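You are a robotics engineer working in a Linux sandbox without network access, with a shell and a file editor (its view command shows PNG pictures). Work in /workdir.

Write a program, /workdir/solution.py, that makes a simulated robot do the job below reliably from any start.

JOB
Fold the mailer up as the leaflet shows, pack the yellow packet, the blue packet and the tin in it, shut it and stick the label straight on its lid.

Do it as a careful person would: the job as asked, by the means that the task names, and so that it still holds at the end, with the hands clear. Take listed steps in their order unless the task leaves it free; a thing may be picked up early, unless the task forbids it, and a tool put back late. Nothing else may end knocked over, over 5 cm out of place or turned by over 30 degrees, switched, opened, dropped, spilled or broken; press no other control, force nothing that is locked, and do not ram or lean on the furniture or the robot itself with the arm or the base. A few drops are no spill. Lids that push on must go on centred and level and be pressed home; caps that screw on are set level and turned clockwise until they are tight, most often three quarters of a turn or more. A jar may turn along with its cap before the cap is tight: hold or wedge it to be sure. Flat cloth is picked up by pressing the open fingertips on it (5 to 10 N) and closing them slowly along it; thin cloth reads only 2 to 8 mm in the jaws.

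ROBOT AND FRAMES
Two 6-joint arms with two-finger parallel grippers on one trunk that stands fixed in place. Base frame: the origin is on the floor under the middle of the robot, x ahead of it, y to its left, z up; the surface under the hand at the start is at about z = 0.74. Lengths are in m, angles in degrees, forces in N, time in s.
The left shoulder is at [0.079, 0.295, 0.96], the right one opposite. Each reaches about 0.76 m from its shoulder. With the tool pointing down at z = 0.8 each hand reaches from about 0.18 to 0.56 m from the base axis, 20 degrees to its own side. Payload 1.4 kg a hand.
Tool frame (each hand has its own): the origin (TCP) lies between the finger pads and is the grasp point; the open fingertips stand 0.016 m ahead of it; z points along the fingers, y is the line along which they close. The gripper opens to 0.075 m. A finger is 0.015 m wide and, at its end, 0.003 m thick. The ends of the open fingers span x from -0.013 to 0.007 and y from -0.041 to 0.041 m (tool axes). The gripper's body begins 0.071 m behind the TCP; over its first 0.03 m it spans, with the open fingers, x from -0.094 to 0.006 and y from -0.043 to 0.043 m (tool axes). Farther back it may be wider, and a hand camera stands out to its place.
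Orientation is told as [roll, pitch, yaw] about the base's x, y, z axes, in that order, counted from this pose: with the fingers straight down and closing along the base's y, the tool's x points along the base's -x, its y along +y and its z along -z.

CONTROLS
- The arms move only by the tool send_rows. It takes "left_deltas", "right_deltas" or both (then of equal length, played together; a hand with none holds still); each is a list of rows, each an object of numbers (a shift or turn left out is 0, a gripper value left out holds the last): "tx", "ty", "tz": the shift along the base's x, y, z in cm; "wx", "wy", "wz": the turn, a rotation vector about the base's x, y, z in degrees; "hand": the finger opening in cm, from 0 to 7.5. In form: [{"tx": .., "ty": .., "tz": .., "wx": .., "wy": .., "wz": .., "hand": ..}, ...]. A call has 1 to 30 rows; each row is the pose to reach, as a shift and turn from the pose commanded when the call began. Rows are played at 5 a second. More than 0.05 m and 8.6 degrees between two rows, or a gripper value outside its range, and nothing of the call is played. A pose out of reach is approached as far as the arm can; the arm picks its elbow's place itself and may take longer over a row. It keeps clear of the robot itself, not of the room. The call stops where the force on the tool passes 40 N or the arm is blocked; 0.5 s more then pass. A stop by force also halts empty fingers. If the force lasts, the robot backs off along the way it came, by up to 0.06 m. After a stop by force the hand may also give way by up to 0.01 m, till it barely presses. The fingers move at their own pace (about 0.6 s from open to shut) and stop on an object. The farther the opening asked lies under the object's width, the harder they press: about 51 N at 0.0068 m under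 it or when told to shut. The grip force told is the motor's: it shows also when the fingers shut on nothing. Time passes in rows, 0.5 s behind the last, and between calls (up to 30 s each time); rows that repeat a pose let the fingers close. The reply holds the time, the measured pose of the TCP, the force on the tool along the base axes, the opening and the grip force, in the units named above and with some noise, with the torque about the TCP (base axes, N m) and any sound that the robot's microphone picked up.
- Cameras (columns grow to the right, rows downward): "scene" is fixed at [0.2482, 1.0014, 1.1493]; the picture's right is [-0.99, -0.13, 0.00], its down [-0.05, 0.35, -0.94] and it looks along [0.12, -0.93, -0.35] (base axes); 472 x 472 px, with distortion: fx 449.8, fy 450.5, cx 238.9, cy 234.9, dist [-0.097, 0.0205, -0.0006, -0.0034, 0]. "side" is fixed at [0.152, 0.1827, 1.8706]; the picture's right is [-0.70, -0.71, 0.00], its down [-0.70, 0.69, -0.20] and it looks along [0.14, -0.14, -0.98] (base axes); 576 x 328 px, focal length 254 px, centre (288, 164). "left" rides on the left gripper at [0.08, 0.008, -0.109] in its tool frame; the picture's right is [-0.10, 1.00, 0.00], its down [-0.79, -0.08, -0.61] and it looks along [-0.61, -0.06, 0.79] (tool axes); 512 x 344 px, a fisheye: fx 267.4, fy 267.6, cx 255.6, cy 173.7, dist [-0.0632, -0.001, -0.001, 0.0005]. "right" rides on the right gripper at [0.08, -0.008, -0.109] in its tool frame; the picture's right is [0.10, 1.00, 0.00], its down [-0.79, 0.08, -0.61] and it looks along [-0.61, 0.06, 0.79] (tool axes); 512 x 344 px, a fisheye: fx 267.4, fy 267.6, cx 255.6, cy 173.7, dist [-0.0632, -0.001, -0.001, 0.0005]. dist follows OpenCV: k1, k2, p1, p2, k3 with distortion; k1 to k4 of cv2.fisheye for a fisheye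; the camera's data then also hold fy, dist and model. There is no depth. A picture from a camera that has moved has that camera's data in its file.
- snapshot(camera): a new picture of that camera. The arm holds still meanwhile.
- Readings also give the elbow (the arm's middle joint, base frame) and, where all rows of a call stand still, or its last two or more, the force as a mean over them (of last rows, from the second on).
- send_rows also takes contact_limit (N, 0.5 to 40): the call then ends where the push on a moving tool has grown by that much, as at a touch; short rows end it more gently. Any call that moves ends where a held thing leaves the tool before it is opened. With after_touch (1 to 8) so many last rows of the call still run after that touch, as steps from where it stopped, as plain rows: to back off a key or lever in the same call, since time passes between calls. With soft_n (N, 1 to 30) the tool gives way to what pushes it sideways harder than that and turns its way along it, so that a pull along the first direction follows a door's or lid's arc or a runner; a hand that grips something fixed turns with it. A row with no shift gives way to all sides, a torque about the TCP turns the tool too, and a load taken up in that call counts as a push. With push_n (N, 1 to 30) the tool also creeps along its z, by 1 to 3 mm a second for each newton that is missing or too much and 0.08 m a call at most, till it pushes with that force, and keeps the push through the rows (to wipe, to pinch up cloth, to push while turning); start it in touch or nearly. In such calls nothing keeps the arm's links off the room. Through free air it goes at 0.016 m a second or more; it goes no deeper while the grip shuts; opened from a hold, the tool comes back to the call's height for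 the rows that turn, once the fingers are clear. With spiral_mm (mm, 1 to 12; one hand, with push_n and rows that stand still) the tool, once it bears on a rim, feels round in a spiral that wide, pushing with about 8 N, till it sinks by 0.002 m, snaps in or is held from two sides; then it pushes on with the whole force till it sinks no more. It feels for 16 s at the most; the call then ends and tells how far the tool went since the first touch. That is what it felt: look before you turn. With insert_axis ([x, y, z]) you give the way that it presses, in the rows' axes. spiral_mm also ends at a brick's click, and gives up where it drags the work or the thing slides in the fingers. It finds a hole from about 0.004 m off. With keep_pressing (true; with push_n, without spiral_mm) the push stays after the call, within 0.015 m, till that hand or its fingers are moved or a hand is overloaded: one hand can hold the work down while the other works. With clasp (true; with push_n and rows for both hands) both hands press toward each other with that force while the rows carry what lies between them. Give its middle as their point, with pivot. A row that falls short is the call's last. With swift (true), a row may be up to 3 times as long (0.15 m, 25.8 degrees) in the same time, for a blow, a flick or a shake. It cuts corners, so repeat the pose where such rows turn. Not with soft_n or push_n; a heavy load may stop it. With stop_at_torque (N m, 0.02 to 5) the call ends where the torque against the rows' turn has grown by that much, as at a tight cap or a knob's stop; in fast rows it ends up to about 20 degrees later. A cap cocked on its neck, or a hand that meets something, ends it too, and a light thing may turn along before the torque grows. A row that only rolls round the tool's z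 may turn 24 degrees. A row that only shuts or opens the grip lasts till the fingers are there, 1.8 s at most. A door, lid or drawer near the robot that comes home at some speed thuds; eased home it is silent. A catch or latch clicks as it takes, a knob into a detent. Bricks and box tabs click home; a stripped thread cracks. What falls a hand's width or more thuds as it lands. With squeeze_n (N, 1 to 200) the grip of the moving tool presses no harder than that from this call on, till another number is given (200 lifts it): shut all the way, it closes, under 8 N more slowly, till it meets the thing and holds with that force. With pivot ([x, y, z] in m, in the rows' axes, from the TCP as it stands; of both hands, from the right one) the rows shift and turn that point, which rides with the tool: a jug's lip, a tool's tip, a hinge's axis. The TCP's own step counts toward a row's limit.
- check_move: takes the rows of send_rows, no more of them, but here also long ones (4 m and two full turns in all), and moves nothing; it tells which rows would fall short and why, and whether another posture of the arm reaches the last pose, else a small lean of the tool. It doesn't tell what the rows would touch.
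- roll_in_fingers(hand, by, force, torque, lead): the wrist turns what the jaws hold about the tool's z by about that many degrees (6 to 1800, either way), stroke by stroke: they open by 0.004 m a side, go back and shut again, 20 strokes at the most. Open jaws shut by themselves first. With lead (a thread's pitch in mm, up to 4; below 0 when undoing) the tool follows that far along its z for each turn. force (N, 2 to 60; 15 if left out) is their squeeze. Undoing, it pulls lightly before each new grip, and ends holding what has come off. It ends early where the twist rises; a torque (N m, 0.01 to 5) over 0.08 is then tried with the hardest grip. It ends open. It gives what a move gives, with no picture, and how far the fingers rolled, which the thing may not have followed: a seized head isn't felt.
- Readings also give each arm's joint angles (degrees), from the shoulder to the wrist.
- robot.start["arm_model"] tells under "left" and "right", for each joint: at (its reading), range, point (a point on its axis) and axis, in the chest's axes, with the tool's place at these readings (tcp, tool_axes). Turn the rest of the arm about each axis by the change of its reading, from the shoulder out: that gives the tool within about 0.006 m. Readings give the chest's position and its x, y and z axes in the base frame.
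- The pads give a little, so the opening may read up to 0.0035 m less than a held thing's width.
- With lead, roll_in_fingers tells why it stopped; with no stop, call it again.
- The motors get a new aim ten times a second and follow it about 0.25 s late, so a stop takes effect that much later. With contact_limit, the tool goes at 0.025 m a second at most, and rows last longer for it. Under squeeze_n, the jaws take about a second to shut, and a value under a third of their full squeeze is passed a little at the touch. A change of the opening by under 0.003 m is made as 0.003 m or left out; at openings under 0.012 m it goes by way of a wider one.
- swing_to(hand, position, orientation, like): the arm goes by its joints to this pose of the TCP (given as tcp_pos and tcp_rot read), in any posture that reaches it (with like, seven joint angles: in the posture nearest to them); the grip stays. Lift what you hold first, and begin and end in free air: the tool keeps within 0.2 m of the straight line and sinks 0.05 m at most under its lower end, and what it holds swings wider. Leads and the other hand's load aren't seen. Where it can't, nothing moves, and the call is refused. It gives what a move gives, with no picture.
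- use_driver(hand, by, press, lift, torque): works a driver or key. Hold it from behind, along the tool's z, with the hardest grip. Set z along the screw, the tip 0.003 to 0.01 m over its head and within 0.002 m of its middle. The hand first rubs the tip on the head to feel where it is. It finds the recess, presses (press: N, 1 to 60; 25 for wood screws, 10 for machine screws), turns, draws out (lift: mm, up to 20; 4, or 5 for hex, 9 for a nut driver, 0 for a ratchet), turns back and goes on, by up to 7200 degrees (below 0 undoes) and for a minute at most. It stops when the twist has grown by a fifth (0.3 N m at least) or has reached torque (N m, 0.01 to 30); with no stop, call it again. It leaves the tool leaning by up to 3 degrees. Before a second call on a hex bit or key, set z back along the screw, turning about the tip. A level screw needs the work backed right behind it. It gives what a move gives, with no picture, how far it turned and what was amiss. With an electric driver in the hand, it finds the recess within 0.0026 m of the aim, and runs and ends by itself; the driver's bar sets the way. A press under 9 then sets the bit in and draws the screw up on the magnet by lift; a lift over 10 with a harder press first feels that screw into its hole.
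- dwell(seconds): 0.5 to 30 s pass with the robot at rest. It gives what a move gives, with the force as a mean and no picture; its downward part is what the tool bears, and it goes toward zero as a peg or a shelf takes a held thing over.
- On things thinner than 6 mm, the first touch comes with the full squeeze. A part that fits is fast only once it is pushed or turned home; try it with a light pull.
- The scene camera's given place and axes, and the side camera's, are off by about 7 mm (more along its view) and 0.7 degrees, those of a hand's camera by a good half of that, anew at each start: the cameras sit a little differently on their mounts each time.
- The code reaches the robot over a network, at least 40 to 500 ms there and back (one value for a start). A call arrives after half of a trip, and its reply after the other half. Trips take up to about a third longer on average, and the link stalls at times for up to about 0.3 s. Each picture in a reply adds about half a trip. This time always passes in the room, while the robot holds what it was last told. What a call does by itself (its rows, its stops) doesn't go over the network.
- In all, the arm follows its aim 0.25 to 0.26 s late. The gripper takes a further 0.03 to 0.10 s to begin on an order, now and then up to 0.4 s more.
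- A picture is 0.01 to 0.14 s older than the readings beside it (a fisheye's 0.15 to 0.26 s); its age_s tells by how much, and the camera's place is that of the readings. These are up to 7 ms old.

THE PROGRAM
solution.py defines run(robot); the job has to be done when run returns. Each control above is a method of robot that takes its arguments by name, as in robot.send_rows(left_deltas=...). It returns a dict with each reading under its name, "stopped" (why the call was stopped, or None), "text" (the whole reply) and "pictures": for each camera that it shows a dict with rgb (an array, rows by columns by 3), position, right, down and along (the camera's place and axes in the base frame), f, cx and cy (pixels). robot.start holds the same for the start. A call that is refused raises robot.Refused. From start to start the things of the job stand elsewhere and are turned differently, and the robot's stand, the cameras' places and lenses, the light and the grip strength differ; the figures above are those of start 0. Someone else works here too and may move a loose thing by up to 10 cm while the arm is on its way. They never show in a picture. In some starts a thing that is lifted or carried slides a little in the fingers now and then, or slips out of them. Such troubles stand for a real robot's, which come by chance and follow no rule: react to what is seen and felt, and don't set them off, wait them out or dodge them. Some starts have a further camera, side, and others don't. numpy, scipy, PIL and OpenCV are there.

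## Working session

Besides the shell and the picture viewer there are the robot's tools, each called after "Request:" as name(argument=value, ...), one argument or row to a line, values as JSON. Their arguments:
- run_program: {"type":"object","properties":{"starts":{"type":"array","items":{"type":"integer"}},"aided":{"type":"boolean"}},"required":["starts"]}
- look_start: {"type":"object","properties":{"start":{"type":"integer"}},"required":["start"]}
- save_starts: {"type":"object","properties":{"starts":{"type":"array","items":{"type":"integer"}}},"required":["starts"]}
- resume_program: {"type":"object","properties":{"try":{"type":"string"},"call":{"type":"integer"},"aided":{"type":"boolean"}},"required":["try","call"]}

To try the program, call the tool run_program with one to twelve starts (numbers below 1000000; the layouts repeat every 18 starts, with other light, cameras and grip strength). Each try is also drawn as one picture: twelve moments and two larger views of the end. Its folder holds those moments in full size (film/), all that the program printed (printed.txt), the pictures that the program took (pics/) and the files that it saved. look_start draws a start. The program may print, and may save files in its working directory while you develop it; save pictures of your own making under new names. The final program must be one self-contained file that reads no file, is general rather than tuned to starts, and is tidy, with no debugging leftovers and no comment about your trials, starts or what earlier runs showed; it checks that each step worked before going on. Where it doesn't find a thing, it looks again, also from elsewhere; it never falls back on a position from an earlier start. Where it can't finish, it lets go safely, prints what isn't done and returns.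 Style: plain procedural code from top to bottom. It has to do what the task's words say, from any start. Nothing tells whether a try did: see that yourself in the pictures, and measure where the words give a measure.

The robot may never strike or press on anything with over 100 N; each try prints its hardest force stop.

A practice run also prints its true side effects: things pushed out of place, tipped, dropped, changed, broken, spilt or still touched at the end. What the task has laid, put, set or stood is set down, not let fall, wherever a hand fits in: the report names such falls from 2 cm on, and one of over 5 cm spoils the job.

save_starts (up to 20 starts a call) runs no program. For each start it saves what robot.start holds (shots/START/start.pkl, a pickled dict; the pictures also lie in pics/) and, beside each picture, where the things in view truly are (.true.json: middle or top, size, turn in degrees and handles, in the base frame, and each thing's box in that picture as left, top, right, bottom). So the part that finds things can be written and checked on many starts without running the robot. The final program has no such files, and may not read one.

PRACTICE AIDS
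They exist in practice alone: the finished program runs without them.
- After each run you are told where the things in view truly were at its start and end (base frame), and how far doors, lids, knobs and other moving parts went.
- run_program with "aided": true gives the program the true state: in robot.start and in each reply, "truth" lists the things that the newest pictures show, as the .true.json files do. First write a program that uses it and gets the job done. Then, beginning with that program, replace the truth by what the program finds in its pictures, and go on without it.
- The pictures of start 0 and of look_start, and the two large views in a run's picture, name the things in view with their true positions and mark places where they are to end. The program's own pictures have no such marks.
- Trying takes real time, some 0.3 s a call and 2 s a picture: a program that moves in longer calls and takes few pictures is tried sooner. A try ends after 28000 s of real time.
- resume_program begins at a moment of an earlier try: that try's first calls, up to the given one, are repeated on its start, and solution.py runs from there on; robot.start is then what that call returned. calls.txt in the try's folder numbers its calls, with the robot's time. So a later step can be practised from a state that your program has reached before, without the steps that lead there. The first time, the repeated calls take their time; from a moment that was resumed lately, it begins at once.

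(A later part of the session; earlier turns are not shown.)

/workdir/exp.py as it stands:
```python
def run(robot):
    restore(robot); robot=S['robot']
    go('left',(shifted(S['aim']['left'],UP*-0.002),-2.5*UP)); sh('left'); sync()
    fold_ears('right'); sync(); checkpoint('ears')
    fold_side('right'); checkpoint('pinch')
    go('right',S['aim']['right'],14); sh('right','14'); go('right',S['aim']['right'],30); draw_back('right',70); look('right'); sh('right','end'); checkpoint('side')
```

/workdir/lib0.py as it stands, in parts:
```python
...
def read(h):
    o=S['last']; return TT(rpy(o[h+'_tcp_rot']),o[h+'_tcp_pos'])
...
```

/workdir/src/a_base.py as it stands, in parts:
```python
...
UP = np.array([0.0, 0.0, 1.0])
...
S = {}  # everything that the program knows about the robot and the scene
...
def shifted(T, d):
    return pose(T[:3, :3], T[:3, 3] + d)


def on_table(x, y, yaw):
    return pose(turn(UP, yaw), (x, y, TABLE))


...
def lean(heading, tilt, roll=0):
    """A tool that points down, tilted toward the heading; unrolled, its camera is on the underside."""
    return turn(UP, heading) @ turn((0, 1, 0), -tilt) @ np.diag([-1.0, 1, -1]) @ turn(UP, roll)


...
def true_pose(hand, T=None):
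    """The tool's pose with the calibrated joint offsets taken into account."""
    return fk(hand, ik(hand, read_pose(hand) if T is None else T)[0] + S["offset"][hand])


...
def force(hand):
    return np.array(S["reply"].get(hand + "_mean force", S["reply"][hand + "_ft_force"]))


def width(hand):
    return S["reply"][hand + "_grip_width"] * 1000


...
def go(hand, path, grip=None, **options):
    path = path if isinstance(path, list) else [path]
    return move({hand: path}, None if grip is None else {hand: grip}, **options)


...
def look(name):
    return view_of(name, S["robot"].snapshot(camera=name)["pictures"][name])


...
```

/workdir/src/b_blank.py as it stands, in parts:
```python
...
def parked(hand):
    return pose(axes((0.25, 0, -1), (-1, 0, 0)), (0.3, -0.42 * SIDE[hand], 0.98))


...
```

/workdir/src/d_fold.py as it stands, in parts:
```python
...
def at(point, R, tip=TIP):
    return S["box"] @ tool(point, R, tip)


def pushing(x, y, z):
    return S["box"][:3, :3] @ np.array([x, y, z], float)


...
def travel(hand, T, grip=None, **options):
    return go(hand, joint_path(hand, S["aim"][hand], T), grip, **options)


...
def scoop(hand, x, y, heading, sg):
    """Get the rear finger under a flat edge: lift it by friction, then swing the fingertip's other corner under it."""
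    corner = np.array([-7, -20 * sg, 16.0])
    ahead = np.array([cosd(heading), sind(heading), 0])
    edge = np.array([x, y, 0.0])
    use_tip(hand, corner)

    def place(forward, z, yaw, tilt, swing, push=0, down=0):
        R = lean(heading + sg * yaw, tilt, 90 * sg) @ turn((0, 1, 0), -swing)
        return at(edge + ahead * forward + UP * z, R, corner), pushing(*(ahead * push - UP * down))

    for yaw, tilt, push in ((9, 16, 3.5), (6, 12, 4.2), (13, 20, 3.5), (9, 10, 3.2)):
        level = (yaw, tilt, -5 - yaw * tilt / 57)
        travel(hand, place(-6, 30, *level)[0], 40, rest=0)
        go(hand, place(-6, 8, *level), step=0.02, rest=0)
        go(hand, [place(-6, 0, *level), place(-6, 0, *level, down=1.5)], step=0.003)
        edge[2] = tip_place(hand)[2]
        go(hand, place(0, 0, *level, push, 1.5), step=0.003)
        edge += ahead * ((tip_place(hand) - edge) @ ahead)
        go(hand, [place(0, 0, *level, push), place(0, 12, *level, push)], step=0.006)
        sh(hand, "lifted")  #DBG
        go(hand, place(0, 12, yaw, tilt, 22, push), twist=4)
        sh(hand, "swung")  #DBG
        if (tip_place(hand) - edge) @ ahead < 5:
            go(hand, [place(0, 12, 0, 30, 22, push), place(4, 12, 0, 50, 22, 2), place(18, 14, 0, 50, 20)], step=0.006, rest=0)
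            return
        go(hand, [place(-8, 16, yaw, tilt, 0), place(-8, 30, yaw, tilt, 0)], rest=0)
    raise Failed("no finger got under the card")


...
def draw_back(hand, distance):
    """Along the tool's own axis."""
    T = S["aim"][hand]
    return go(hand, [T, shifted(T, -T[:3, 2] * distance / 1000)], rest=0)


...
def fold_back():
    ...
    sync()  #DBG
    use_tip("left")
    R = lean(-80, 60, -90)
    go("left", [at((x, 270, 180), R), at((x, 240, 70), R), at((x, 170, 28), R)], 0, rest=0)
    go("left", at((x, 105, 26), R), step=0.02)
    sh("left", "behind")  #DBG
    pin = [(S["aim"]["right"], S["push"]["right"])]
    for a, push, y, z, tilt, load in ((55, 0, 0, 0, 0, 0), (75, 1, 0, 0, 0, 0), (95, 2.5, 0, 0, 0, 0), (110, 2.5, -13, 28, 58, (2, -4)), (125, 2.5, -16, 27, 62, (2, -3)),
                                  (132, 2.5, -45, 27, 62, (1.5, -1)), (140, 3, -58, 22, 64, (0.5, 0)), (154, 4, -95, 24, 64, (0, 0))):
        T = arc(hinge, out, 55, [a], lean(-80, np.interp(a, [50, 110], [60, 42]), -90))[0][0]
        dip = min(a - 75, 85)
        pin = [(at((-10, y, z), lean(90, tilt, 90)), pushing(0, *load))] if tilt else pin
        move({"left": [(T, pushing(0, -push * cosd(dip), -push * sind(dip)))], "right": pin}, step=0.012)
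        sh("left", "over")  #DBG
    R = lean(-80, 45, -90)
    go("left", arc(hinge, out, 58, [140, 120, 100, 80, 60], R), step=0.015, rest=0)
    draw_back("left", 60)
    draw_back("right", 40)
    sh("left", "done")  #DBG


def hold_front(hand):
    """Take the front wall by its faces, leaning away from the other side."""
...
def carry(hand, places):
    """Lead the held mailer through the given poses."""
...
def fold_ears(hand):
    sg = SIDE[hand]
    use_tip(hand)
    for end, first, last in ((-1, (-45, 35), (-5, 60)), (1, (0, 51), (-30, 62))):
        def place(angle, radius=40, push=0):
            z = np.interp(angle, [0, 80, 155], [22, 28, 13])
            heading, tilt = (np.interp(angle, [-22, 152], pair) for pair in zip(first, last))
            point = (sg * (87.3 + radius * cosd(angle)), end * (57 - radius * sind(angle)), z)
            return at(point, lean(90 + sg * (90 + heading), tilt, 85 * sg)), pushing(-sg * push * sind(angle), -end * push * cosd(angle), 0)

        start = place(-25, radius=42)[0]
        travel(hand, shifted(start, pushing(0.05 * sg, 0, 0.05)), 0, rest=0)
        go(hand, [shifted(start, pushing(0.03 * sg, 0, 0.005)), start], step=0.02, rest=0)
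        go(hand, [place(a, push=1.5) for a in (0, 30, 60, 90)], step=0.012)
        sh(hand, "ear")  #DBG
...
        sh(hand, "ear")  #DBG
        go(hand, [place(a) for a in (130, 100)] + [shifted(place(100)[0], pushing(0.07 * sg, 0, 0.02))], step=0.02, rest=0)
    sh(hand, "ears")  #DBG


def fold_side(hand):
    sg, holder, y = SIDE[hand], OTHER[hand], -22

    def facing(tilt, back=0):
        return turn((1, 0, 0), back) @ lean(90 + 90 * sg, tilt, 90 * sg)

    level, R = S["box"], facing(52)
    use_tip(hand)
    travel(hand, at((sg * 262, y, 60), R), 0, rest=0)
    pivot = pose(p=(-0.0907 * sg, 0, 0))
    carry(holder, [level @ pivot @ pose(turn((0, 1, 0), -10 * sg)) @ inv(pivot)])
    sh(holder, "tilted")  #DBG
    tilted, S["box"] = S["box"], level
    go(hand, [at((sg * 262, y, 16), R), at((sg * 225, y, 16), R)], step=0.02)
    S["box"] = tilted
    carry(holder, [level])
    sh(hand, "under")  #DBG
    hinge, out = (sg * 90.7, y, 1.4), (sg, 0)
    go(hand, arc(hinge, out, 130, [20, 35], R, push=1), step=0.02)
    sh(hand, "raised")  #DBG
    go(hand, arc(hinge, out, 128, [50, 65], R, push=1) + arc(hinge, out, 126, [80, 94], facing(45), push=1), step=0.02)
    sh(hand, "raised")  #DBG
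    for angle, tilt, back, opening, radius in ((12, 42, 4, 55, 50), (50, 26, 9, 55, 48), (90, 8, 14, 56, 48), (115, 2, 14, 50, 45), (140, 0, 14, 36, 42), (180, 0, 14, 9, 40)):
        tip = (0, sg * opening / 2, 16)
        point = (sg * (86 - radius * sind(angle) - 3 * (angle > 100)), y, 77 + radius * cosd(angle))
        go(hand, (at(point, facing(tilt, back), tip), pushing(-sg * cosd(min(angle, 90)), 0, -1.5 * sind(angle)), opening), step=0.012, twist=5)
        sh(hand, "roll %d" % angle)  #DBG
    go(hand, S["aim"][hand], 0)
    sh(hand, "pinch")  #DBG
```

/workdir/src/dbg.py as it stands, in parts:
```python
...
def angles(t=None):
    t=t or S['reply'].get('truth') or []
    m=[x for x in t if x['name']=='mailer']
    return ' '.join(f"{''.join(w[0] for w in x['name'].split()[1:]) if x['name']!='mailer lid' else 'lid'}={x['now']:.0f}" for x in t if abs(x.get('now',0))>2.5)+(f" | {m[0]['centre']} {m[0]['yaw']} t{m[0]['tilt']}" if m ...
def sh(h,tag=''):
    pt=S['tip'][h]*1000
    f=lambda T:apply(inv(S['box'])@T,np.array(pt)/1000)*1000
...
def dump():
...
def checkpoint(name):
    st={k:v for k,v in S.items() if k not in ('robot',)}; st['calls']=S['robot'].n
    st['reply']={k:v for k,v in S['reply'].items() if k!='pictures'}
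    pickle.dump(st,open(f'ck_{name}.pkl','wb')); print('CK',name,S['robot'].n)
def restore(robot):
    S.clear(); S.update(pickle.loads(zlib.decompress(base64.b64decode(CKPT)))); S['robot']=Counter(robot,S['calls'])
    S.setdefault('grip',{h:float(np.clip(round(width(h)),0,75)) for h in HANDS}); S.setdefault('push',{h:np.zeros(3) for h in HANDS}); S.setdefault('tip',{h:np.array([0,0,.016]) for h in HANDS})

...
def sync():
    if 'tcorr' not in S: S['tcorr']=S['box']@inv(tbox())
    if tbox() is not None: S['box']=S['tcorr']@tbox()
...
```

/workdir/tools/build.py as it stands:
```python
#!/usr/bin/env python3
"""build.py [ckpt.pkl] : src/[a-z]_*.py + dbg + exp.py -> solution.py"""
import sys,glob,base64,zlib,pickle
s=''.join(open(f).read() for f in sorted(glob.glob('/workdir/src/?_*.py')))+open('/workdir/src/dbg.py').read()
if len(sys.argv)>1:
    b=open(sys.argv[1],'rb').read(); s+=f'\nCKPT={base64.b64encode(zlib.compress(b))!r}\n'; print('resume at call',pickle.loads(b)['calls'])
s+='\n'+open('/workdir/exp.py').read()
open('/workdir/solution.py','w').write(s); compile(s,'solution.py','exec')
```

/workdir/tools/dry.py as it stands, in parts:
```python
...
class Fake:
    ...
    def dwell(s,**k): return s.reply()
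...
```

```bash
cd /workdir
python3 - <<'E'
s=open('/workdir/src/d_fold.py').read()
s=s.replace("(140, 3, -58, 22, 64, (0.5, 0)), (154, 4, -95, 24, 64, (0, 0))):","(140, 3, -58, 22, 64, (0.5, 0)), (146, 8, -63, 20, 64, (0, 0))):").replace("dip = min(a - 75, 85)","dip = np.interp(a, [55, 140, 146], [-20, 68, 85])")
s=s.replace('''        sh("left", "over")  #DBG
    R = lean(-80, 45, -90)''','''    sh("left", "over")  #DBG
    S["reply"] = S["robot"].dwell(seconds=10)
    sh("left", "over")  #DBG
    R = lean(-80, 45, -90)''')
s=s.replace('''        go(hand, [place(a, push=1.5) for a in (120, 140, 156)], step=0.012)
''','''        go(hand, [place(a, push=1.2) for a in (115, 136)], step=0.012, rest=10)
''').replace("[0, 80, 155], [22, 28, 13]","[0, 80, 136], [22, 30, 15]").replace("[-22, 152], pair","[-22, 140], pair").replace("[place(a) for a in (130, 100)]","[place(a) for a in (115, 90)]").replace("shifted(place(100)[0]","shifted(place(90)[0]")
s=s.replace('''        sh(hand, "raised")  #DBG\n''','').replace('''        sh(hand, "lifted")  #DBG\n''','')
open('/workdir/src/d_fold.py','w').write(s)
s=open('/workdir/src/dbg.py').read()
s=s.replace("    print(tag,h[0],'t=%.0f'%S['reply']['clock'],np.round(f(true_pose(h)),1),'err',np.round(f(true_pose(h))-f(S['aim'][h]),1),'F',np.round(force(h)@S['box'][:3,:3],1),'w%.1f'%width(h),angles())",
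"    j=lambda v,n=0:','.join('%.*f'%(n,x) for x in v)\n    print(tag,h[0],'t%.0f'%S['reply']['clock'],j(f(true_pose(h))),'e',j(f(true_pose(h))-f(S['aim'][h])),'F',j(force(h)@S['box'][:3,:3]),'w%.1f'%width(h),angles())")
s=s.replace('''(f" | {m[0]['centre']} {m[0]['yaw']} t{m[0]['tilt']}" if m else '')''','''(" |%.0f %.0f %.0f %.0f t%.0f"%(*np.array(m[0]['centre'])*1000,m[0]['yaw'],m[0]['tilt']) if m else '')''')
open('/workdir/src/dbg.py','w').write(s)
open('/workdir/exp.py','w').write('''def run(robot):
    restore(robot); robot=S['robot']; S['grip']['left']=0
    fold_back(); sync(); checkpoint('back')
    go('right',shifted(S['aim']['right'],UP*0.08),rest=0); travel('right',parked('right'),rest=0)
    go('left',[shifted(S['aim']['left'],pushing(-.15,0.03,0.05)),at((-170,60,170),lean(-20,38)),at((-110,-56,150),lean(0,38))],rest=0)
    hold_front('left')
    carry('left',[on_table(.405,.05,-20),on_table(.405,.05,-82),on_table(.405,.16,-82)]); sh('left','carried'); sync()
    checkpoint('held')
    fold_ears('right'); sync(); checkpoint('ears')
    fold_side('right'); checkpoint('pinch')
    go('right',S['aim']['right'],14); sh('right','14'); go('right',S['aim']['right'],30); draw_back('right',70); look('right'); sh('right','end'); checkpoint('side')
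''')
E
python3 tools/build.py runs/034_start5/ck_front.pkl && python3 tools/dry.py
```

```text
resume at call 68
limits: 0 [] [] {'left': 28, 'right': 14}
```

Request:
resume_program(
  try="034_start5",
  call=68,
  aided=true,
)

```text
start 5: the program ran to its end; ended at 327 s after 58 calls; force stops 0; side effects: refill front is still touched; refill right inner is still touched; picture: runs/037_start5/film.png
truly, at the start (base frame, m): mailer middle [0.397, -0.002, 0.741], turned 6.0 degrees; packet middle [0.563, 0.312, 0.748], turned 127.0 degrees; mailer inside top [0.397, 0.002, 0.743], turned 6.0 degrees; packet middle [0.331, 0.41, 0.748], turned 55.0 degrees; tin middle [0.487, 0.504, 0.748], turned 121.0 degrees; label middle [0.266, -0.317, 0.815], turned -97.0 degrees; label feeder middle [0.304, -0.322, 0.777], turned -97.0 degrees; mailer tuck flap middle [0.369, 0.261, 0.741], turned to -0.0 degrees (shut 90.0, open 0.0); mailer left lid wing middle [0.272, 0.164, 0.741], turned to 0.0 degrees (shut 90.0, open 0.0); mailer lid middle [0.378, 0.176, 0.741], turned to -0.0 degrees (shut 90.0, open 0.0); mailer left back ear middle [0.277, 0.074, 0.741], turned to 0.0 degrees (shut 90.0, open 0.0); mailer back wall middle [0.388, 0.088, 0.741], turned to -0.0 degrees (shut 90.0, open 0.0); mailer right lid wing middle [0.484, 0.187, 0.741], turned to 0.0 degrees (shut 90.0, open 0.0); mailer right back ear middle [0.499, 0.098, 0.741], turned to 0.0 degrees (shut 90.0, open 0.0); mailer left outer wall middle [0.27, -0.016, 0.741], turned to -0.0 degrees (shut 90.0, open 0.0); mailer left front ear middle [0.296, -0.103, 0.741], turned to -0.0 degrees (shut 90.0, open 0.0)
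truly, at the end (base frame, m): mailer middle [0.403, 0.164, 0.743], turned -81.0 degrees; packet middle [0.563, 0.312, 0.748], turned 127.0 degrees; mailer inside top [0.407, 0.165, 0.745], turned -81.0 degrees; packet middle [0.32, 0.434, 0.748], turned 39.0 degrees; tin middle [0.487, 0.504, 0.748], turned 121.0 degrees; label middle [0.266, -0.317, 0.815], turned -97.0 degrees; mailer front wall middle [0.35, 0.155, 0.779], turned to 89.7 degrees (shut 90.0, open 0.0); mailer right inner wall middle [0.418, 0.072, 0.826], turned to 57.3 degrees (shut 90.0, open 0.0); mailer left front ear middle [0.331, 0.265, 0.78], turned to -1.1 degrees (shut 90.0, open 0.0); mailer right wall top middle [0.424, 0.04, 0.808], turned to 38.0 degrees (shut 90.0, open 0.0); mailer right front ear middle [0.388, 0.071, 0.777], turned to 87.2 degrees (shut 90.0, open 0.0); mailer right outer wall middle [0.421, 0.057, 0.773], turned to 61.5 degrees (shut 90.0, open 0.0); mailer left outer wall middle [0.383, 0.29, 0.746], turned to 0.3 degrees (shut 90.0, open 0.0); mailer right back ear middle [0.462, 0.079, 0.782], turned to 77.0 degrees (shut 90.0, open 0.0); mailer back wall middle [0.469, 0.174, 0.778], turned to 69.8 degrees (shut 90.0, open 0.0); mailer left back ear middle [0.451, 0.284, 0.778], turned to -0.9 degrees (shut 90.0, open 0.0)
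truly, parts that move: mailer tuck flap turns from 90 (shut) to 0 (open) degrees: -0 at the start, -0 to 3.9 on the way, 1.2 at the end; mailer left lid wing turns from 90 (shut) to 0 (open) degrees: 0 at the start, 0 to 0.1 on the way, 0.1 at the end; mailer lid turns from 90 (shut) to 0 (open) degrees: -0 at the start, -0 to 9.4 on the way, -0 at the end; mailer left back ear turns from 90 (shut) to 0 (open) degrees: 0 at the start, -7.2 to 0.1 on the way, -0.9 at the end; mailer back wall turns from 90 (shut) to 0 (open) degrees: -0 at the start, -0 to 139.8 on the way, 69.8 at the end; mailer right lid wing turns from 90 (shut) to 0 (open) degrees: 0 at the start, 0 to 0.1 on the way, 0 at the end; mailer right back ear turns from 90 (shut) to 0 (open) degrees: 0 at the start, -7.2 to 136.4 on the way, 77 at the end; mailer left outer wall turns from 90 (shut) to 0 (open) degrees: -0 at the start, -0.2 to 2.6 on the way, 0.3 at the end
99 4 741 7 t0
behind l t212 -0,104,24 e -0,-1,-2 F 0,-0,1 w0.0 fw=141 bw=46 lfe=-11 rfe=-11 |399 4 741 7 t0
over l t226 -0,15,33 e -0,6,0 F -1,3,10 w0.0 bw=138 fw=89 lbe=-5 rbe=-5 |401 -3 741 6 t0
over l t237 -0,14,32 e -0,6,-0 F -0,2,8 w0.0 bw=140 fw=88 lbe=-7 rbe=-7 |401 -3 741 6 t0
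done l t243 -11,127,94 e -4,2,-0 F -0,-1,-0 w0.0 fw=84 bw=80 |400 -3 741 7 t0
CK back 92
grasp l t258 -33,-54,38 e 0,0,0 F -0,0,0 w2.1 fw=90 bw=78 |401 -4 741 7 t0
carried l t265 -35,-57,36 e -2,-3,-2 F 0,0,-1 w2.1 fw=90 bw=71 |400 162 742 -82 t0
CK held 99
ear r t274 88,-20,25 e 1,-3,-2 F 2,-2,1 w0.0 rfe=87 fw=90 bw=71 |404 167 742 -80 t0
ear r t278 58,-25,15 e -1,4,0 F 1,1,1 w0.0 rfe=144 fw=90 bw=71 |403 167 742 -81 t0
ear r t289 86,15,25 e -2,-2,-2 F 0,2,-2 w0.0 rbe=91 rfe=80 fw=91 bw=78 |399 166 742 -81 t0
ear r t292 59,30,15 e 1,1,0 F 1,-1,1 w0.0 rbe=136 fw=90 rfe=80 bw=73 |399 166 742 -81 t0
ears r t294 159,17,43 e 2,-0,-4 F -1,-1,-1 w0.0 fw=90 rbe=75 rfe=80 bw=71 |399 166 742 -81 t0
CK ears 109
tilted l t300 -35,-52,37 e -4,-2,-1 F 3,-0,5 w2.1 fw=90 low=3 bw=71 rfe=80 lwt=4 |400 168 756 -81 t6
under r t304 227,-23,15 e 2,-1,-1 F 1,1,-0 w0.0 riw=7 fw=90 rwt=7 row=8 bw=71 rfe=80 |402 165 743 -81 t1
raised r t306 199,-21,73 e 2,1,-3 F 1,1,-2 w0.0 riw=11 fw=89 rwt=12 row=27 rfe=81 bw=71 rbe=75 |403 164 744 -81 t1
raised r t309 80,-24,128 e -2,-2,1 F 2,-3,1 w0.0 riw=8 fw=90 rwt=10 rfe=90 row=90 rbe=90 bw=70 |403 164 744 -81 t1
roll 12 r t310 94,-22,111 e -2,-1,4 F 0,1,1 w54.9 riw=12 fw=90 rwt=14 rfe=90 row=90 rbe=90 bw=70 |403 164 744 -81 t1
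roll 50 r t312 74,-22,97 e -0,-2,1 F 2,-2,2 w54.8 riw=19 rwt=40 fw=90 rfe=90 row=90 rbe=91 bw=70 |403 164 744 -81 t1
roll 90 r t315 67,-22,80 e 1,-1,7 F 3,-3,3 w54.8 riw=27 rwt=61 fw=90 rfe=90 row=90 rbe=94 bw=70 |403 164 744 -81 t1
roll 115 r t316 69,-21,76 e 1,0,19 F 4,-4,7 w50.0 riw=32 rwt=63 fw=90 rfe=90 row=90 rbe=94 bw=70 |403 164 743 -81 t1
roll 140 r t318 75,-19,75 e 1,3,30 F 2,-1,12 w36.0 rwt=64 riw=36 fw=90 rfe=90 row=90 rbe=94 bw=70 |403 164 743 -81 t1
roll 180 r t320 89,-17,75 e 1,5,38 F -0,0,12 w10.4 rwt=65 fw=90 riw=71 rfe=90 row=90 rbe=95 bw=70 |403 165 743 -81 t1
pinch r t321 88,-18,75 e 1,4,38 F 2,-2,13 w7.7 rwt=60 fw=90 rfe=90 riw=96 row=90 rbe=93 bw=70 |403 165 743 -80 t1
CK pinch 122
14 r t323 90,-18,78 e 2,4,41 F -1,1,2 w14.6 rwt=48 fw=90 riw=79 rfe=89 row=88 rbe=89 bw=70 |403 165 743 -81 t1
end r t327 89,-38,103 e 1,1,-2 F -1,2,-1 w29.5 fw=90 riw=57 rwt=38 rfe=87 row=62 rbe=77 bw=70 |403 164 743 -81 t1
CK side 126
```

```bash
cd /workdir && wc -l src/* exp.py tools/*.py
```

```text
  344 src/a_base.py
  198 src/b_blank.py
   43 src/c_model.py
  220 src/d_fold.py
   53 src/dbg.py
   11 exp.py
    8 tools/build.py
  111 tools/design.py
   29 tools/dry.py
   62 tools/fit0.py
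   22 tools/fit1.py
   30 tools/geo.py
   25 tools/layouts.py
   16 tools/sheet.py
 1172 total
```

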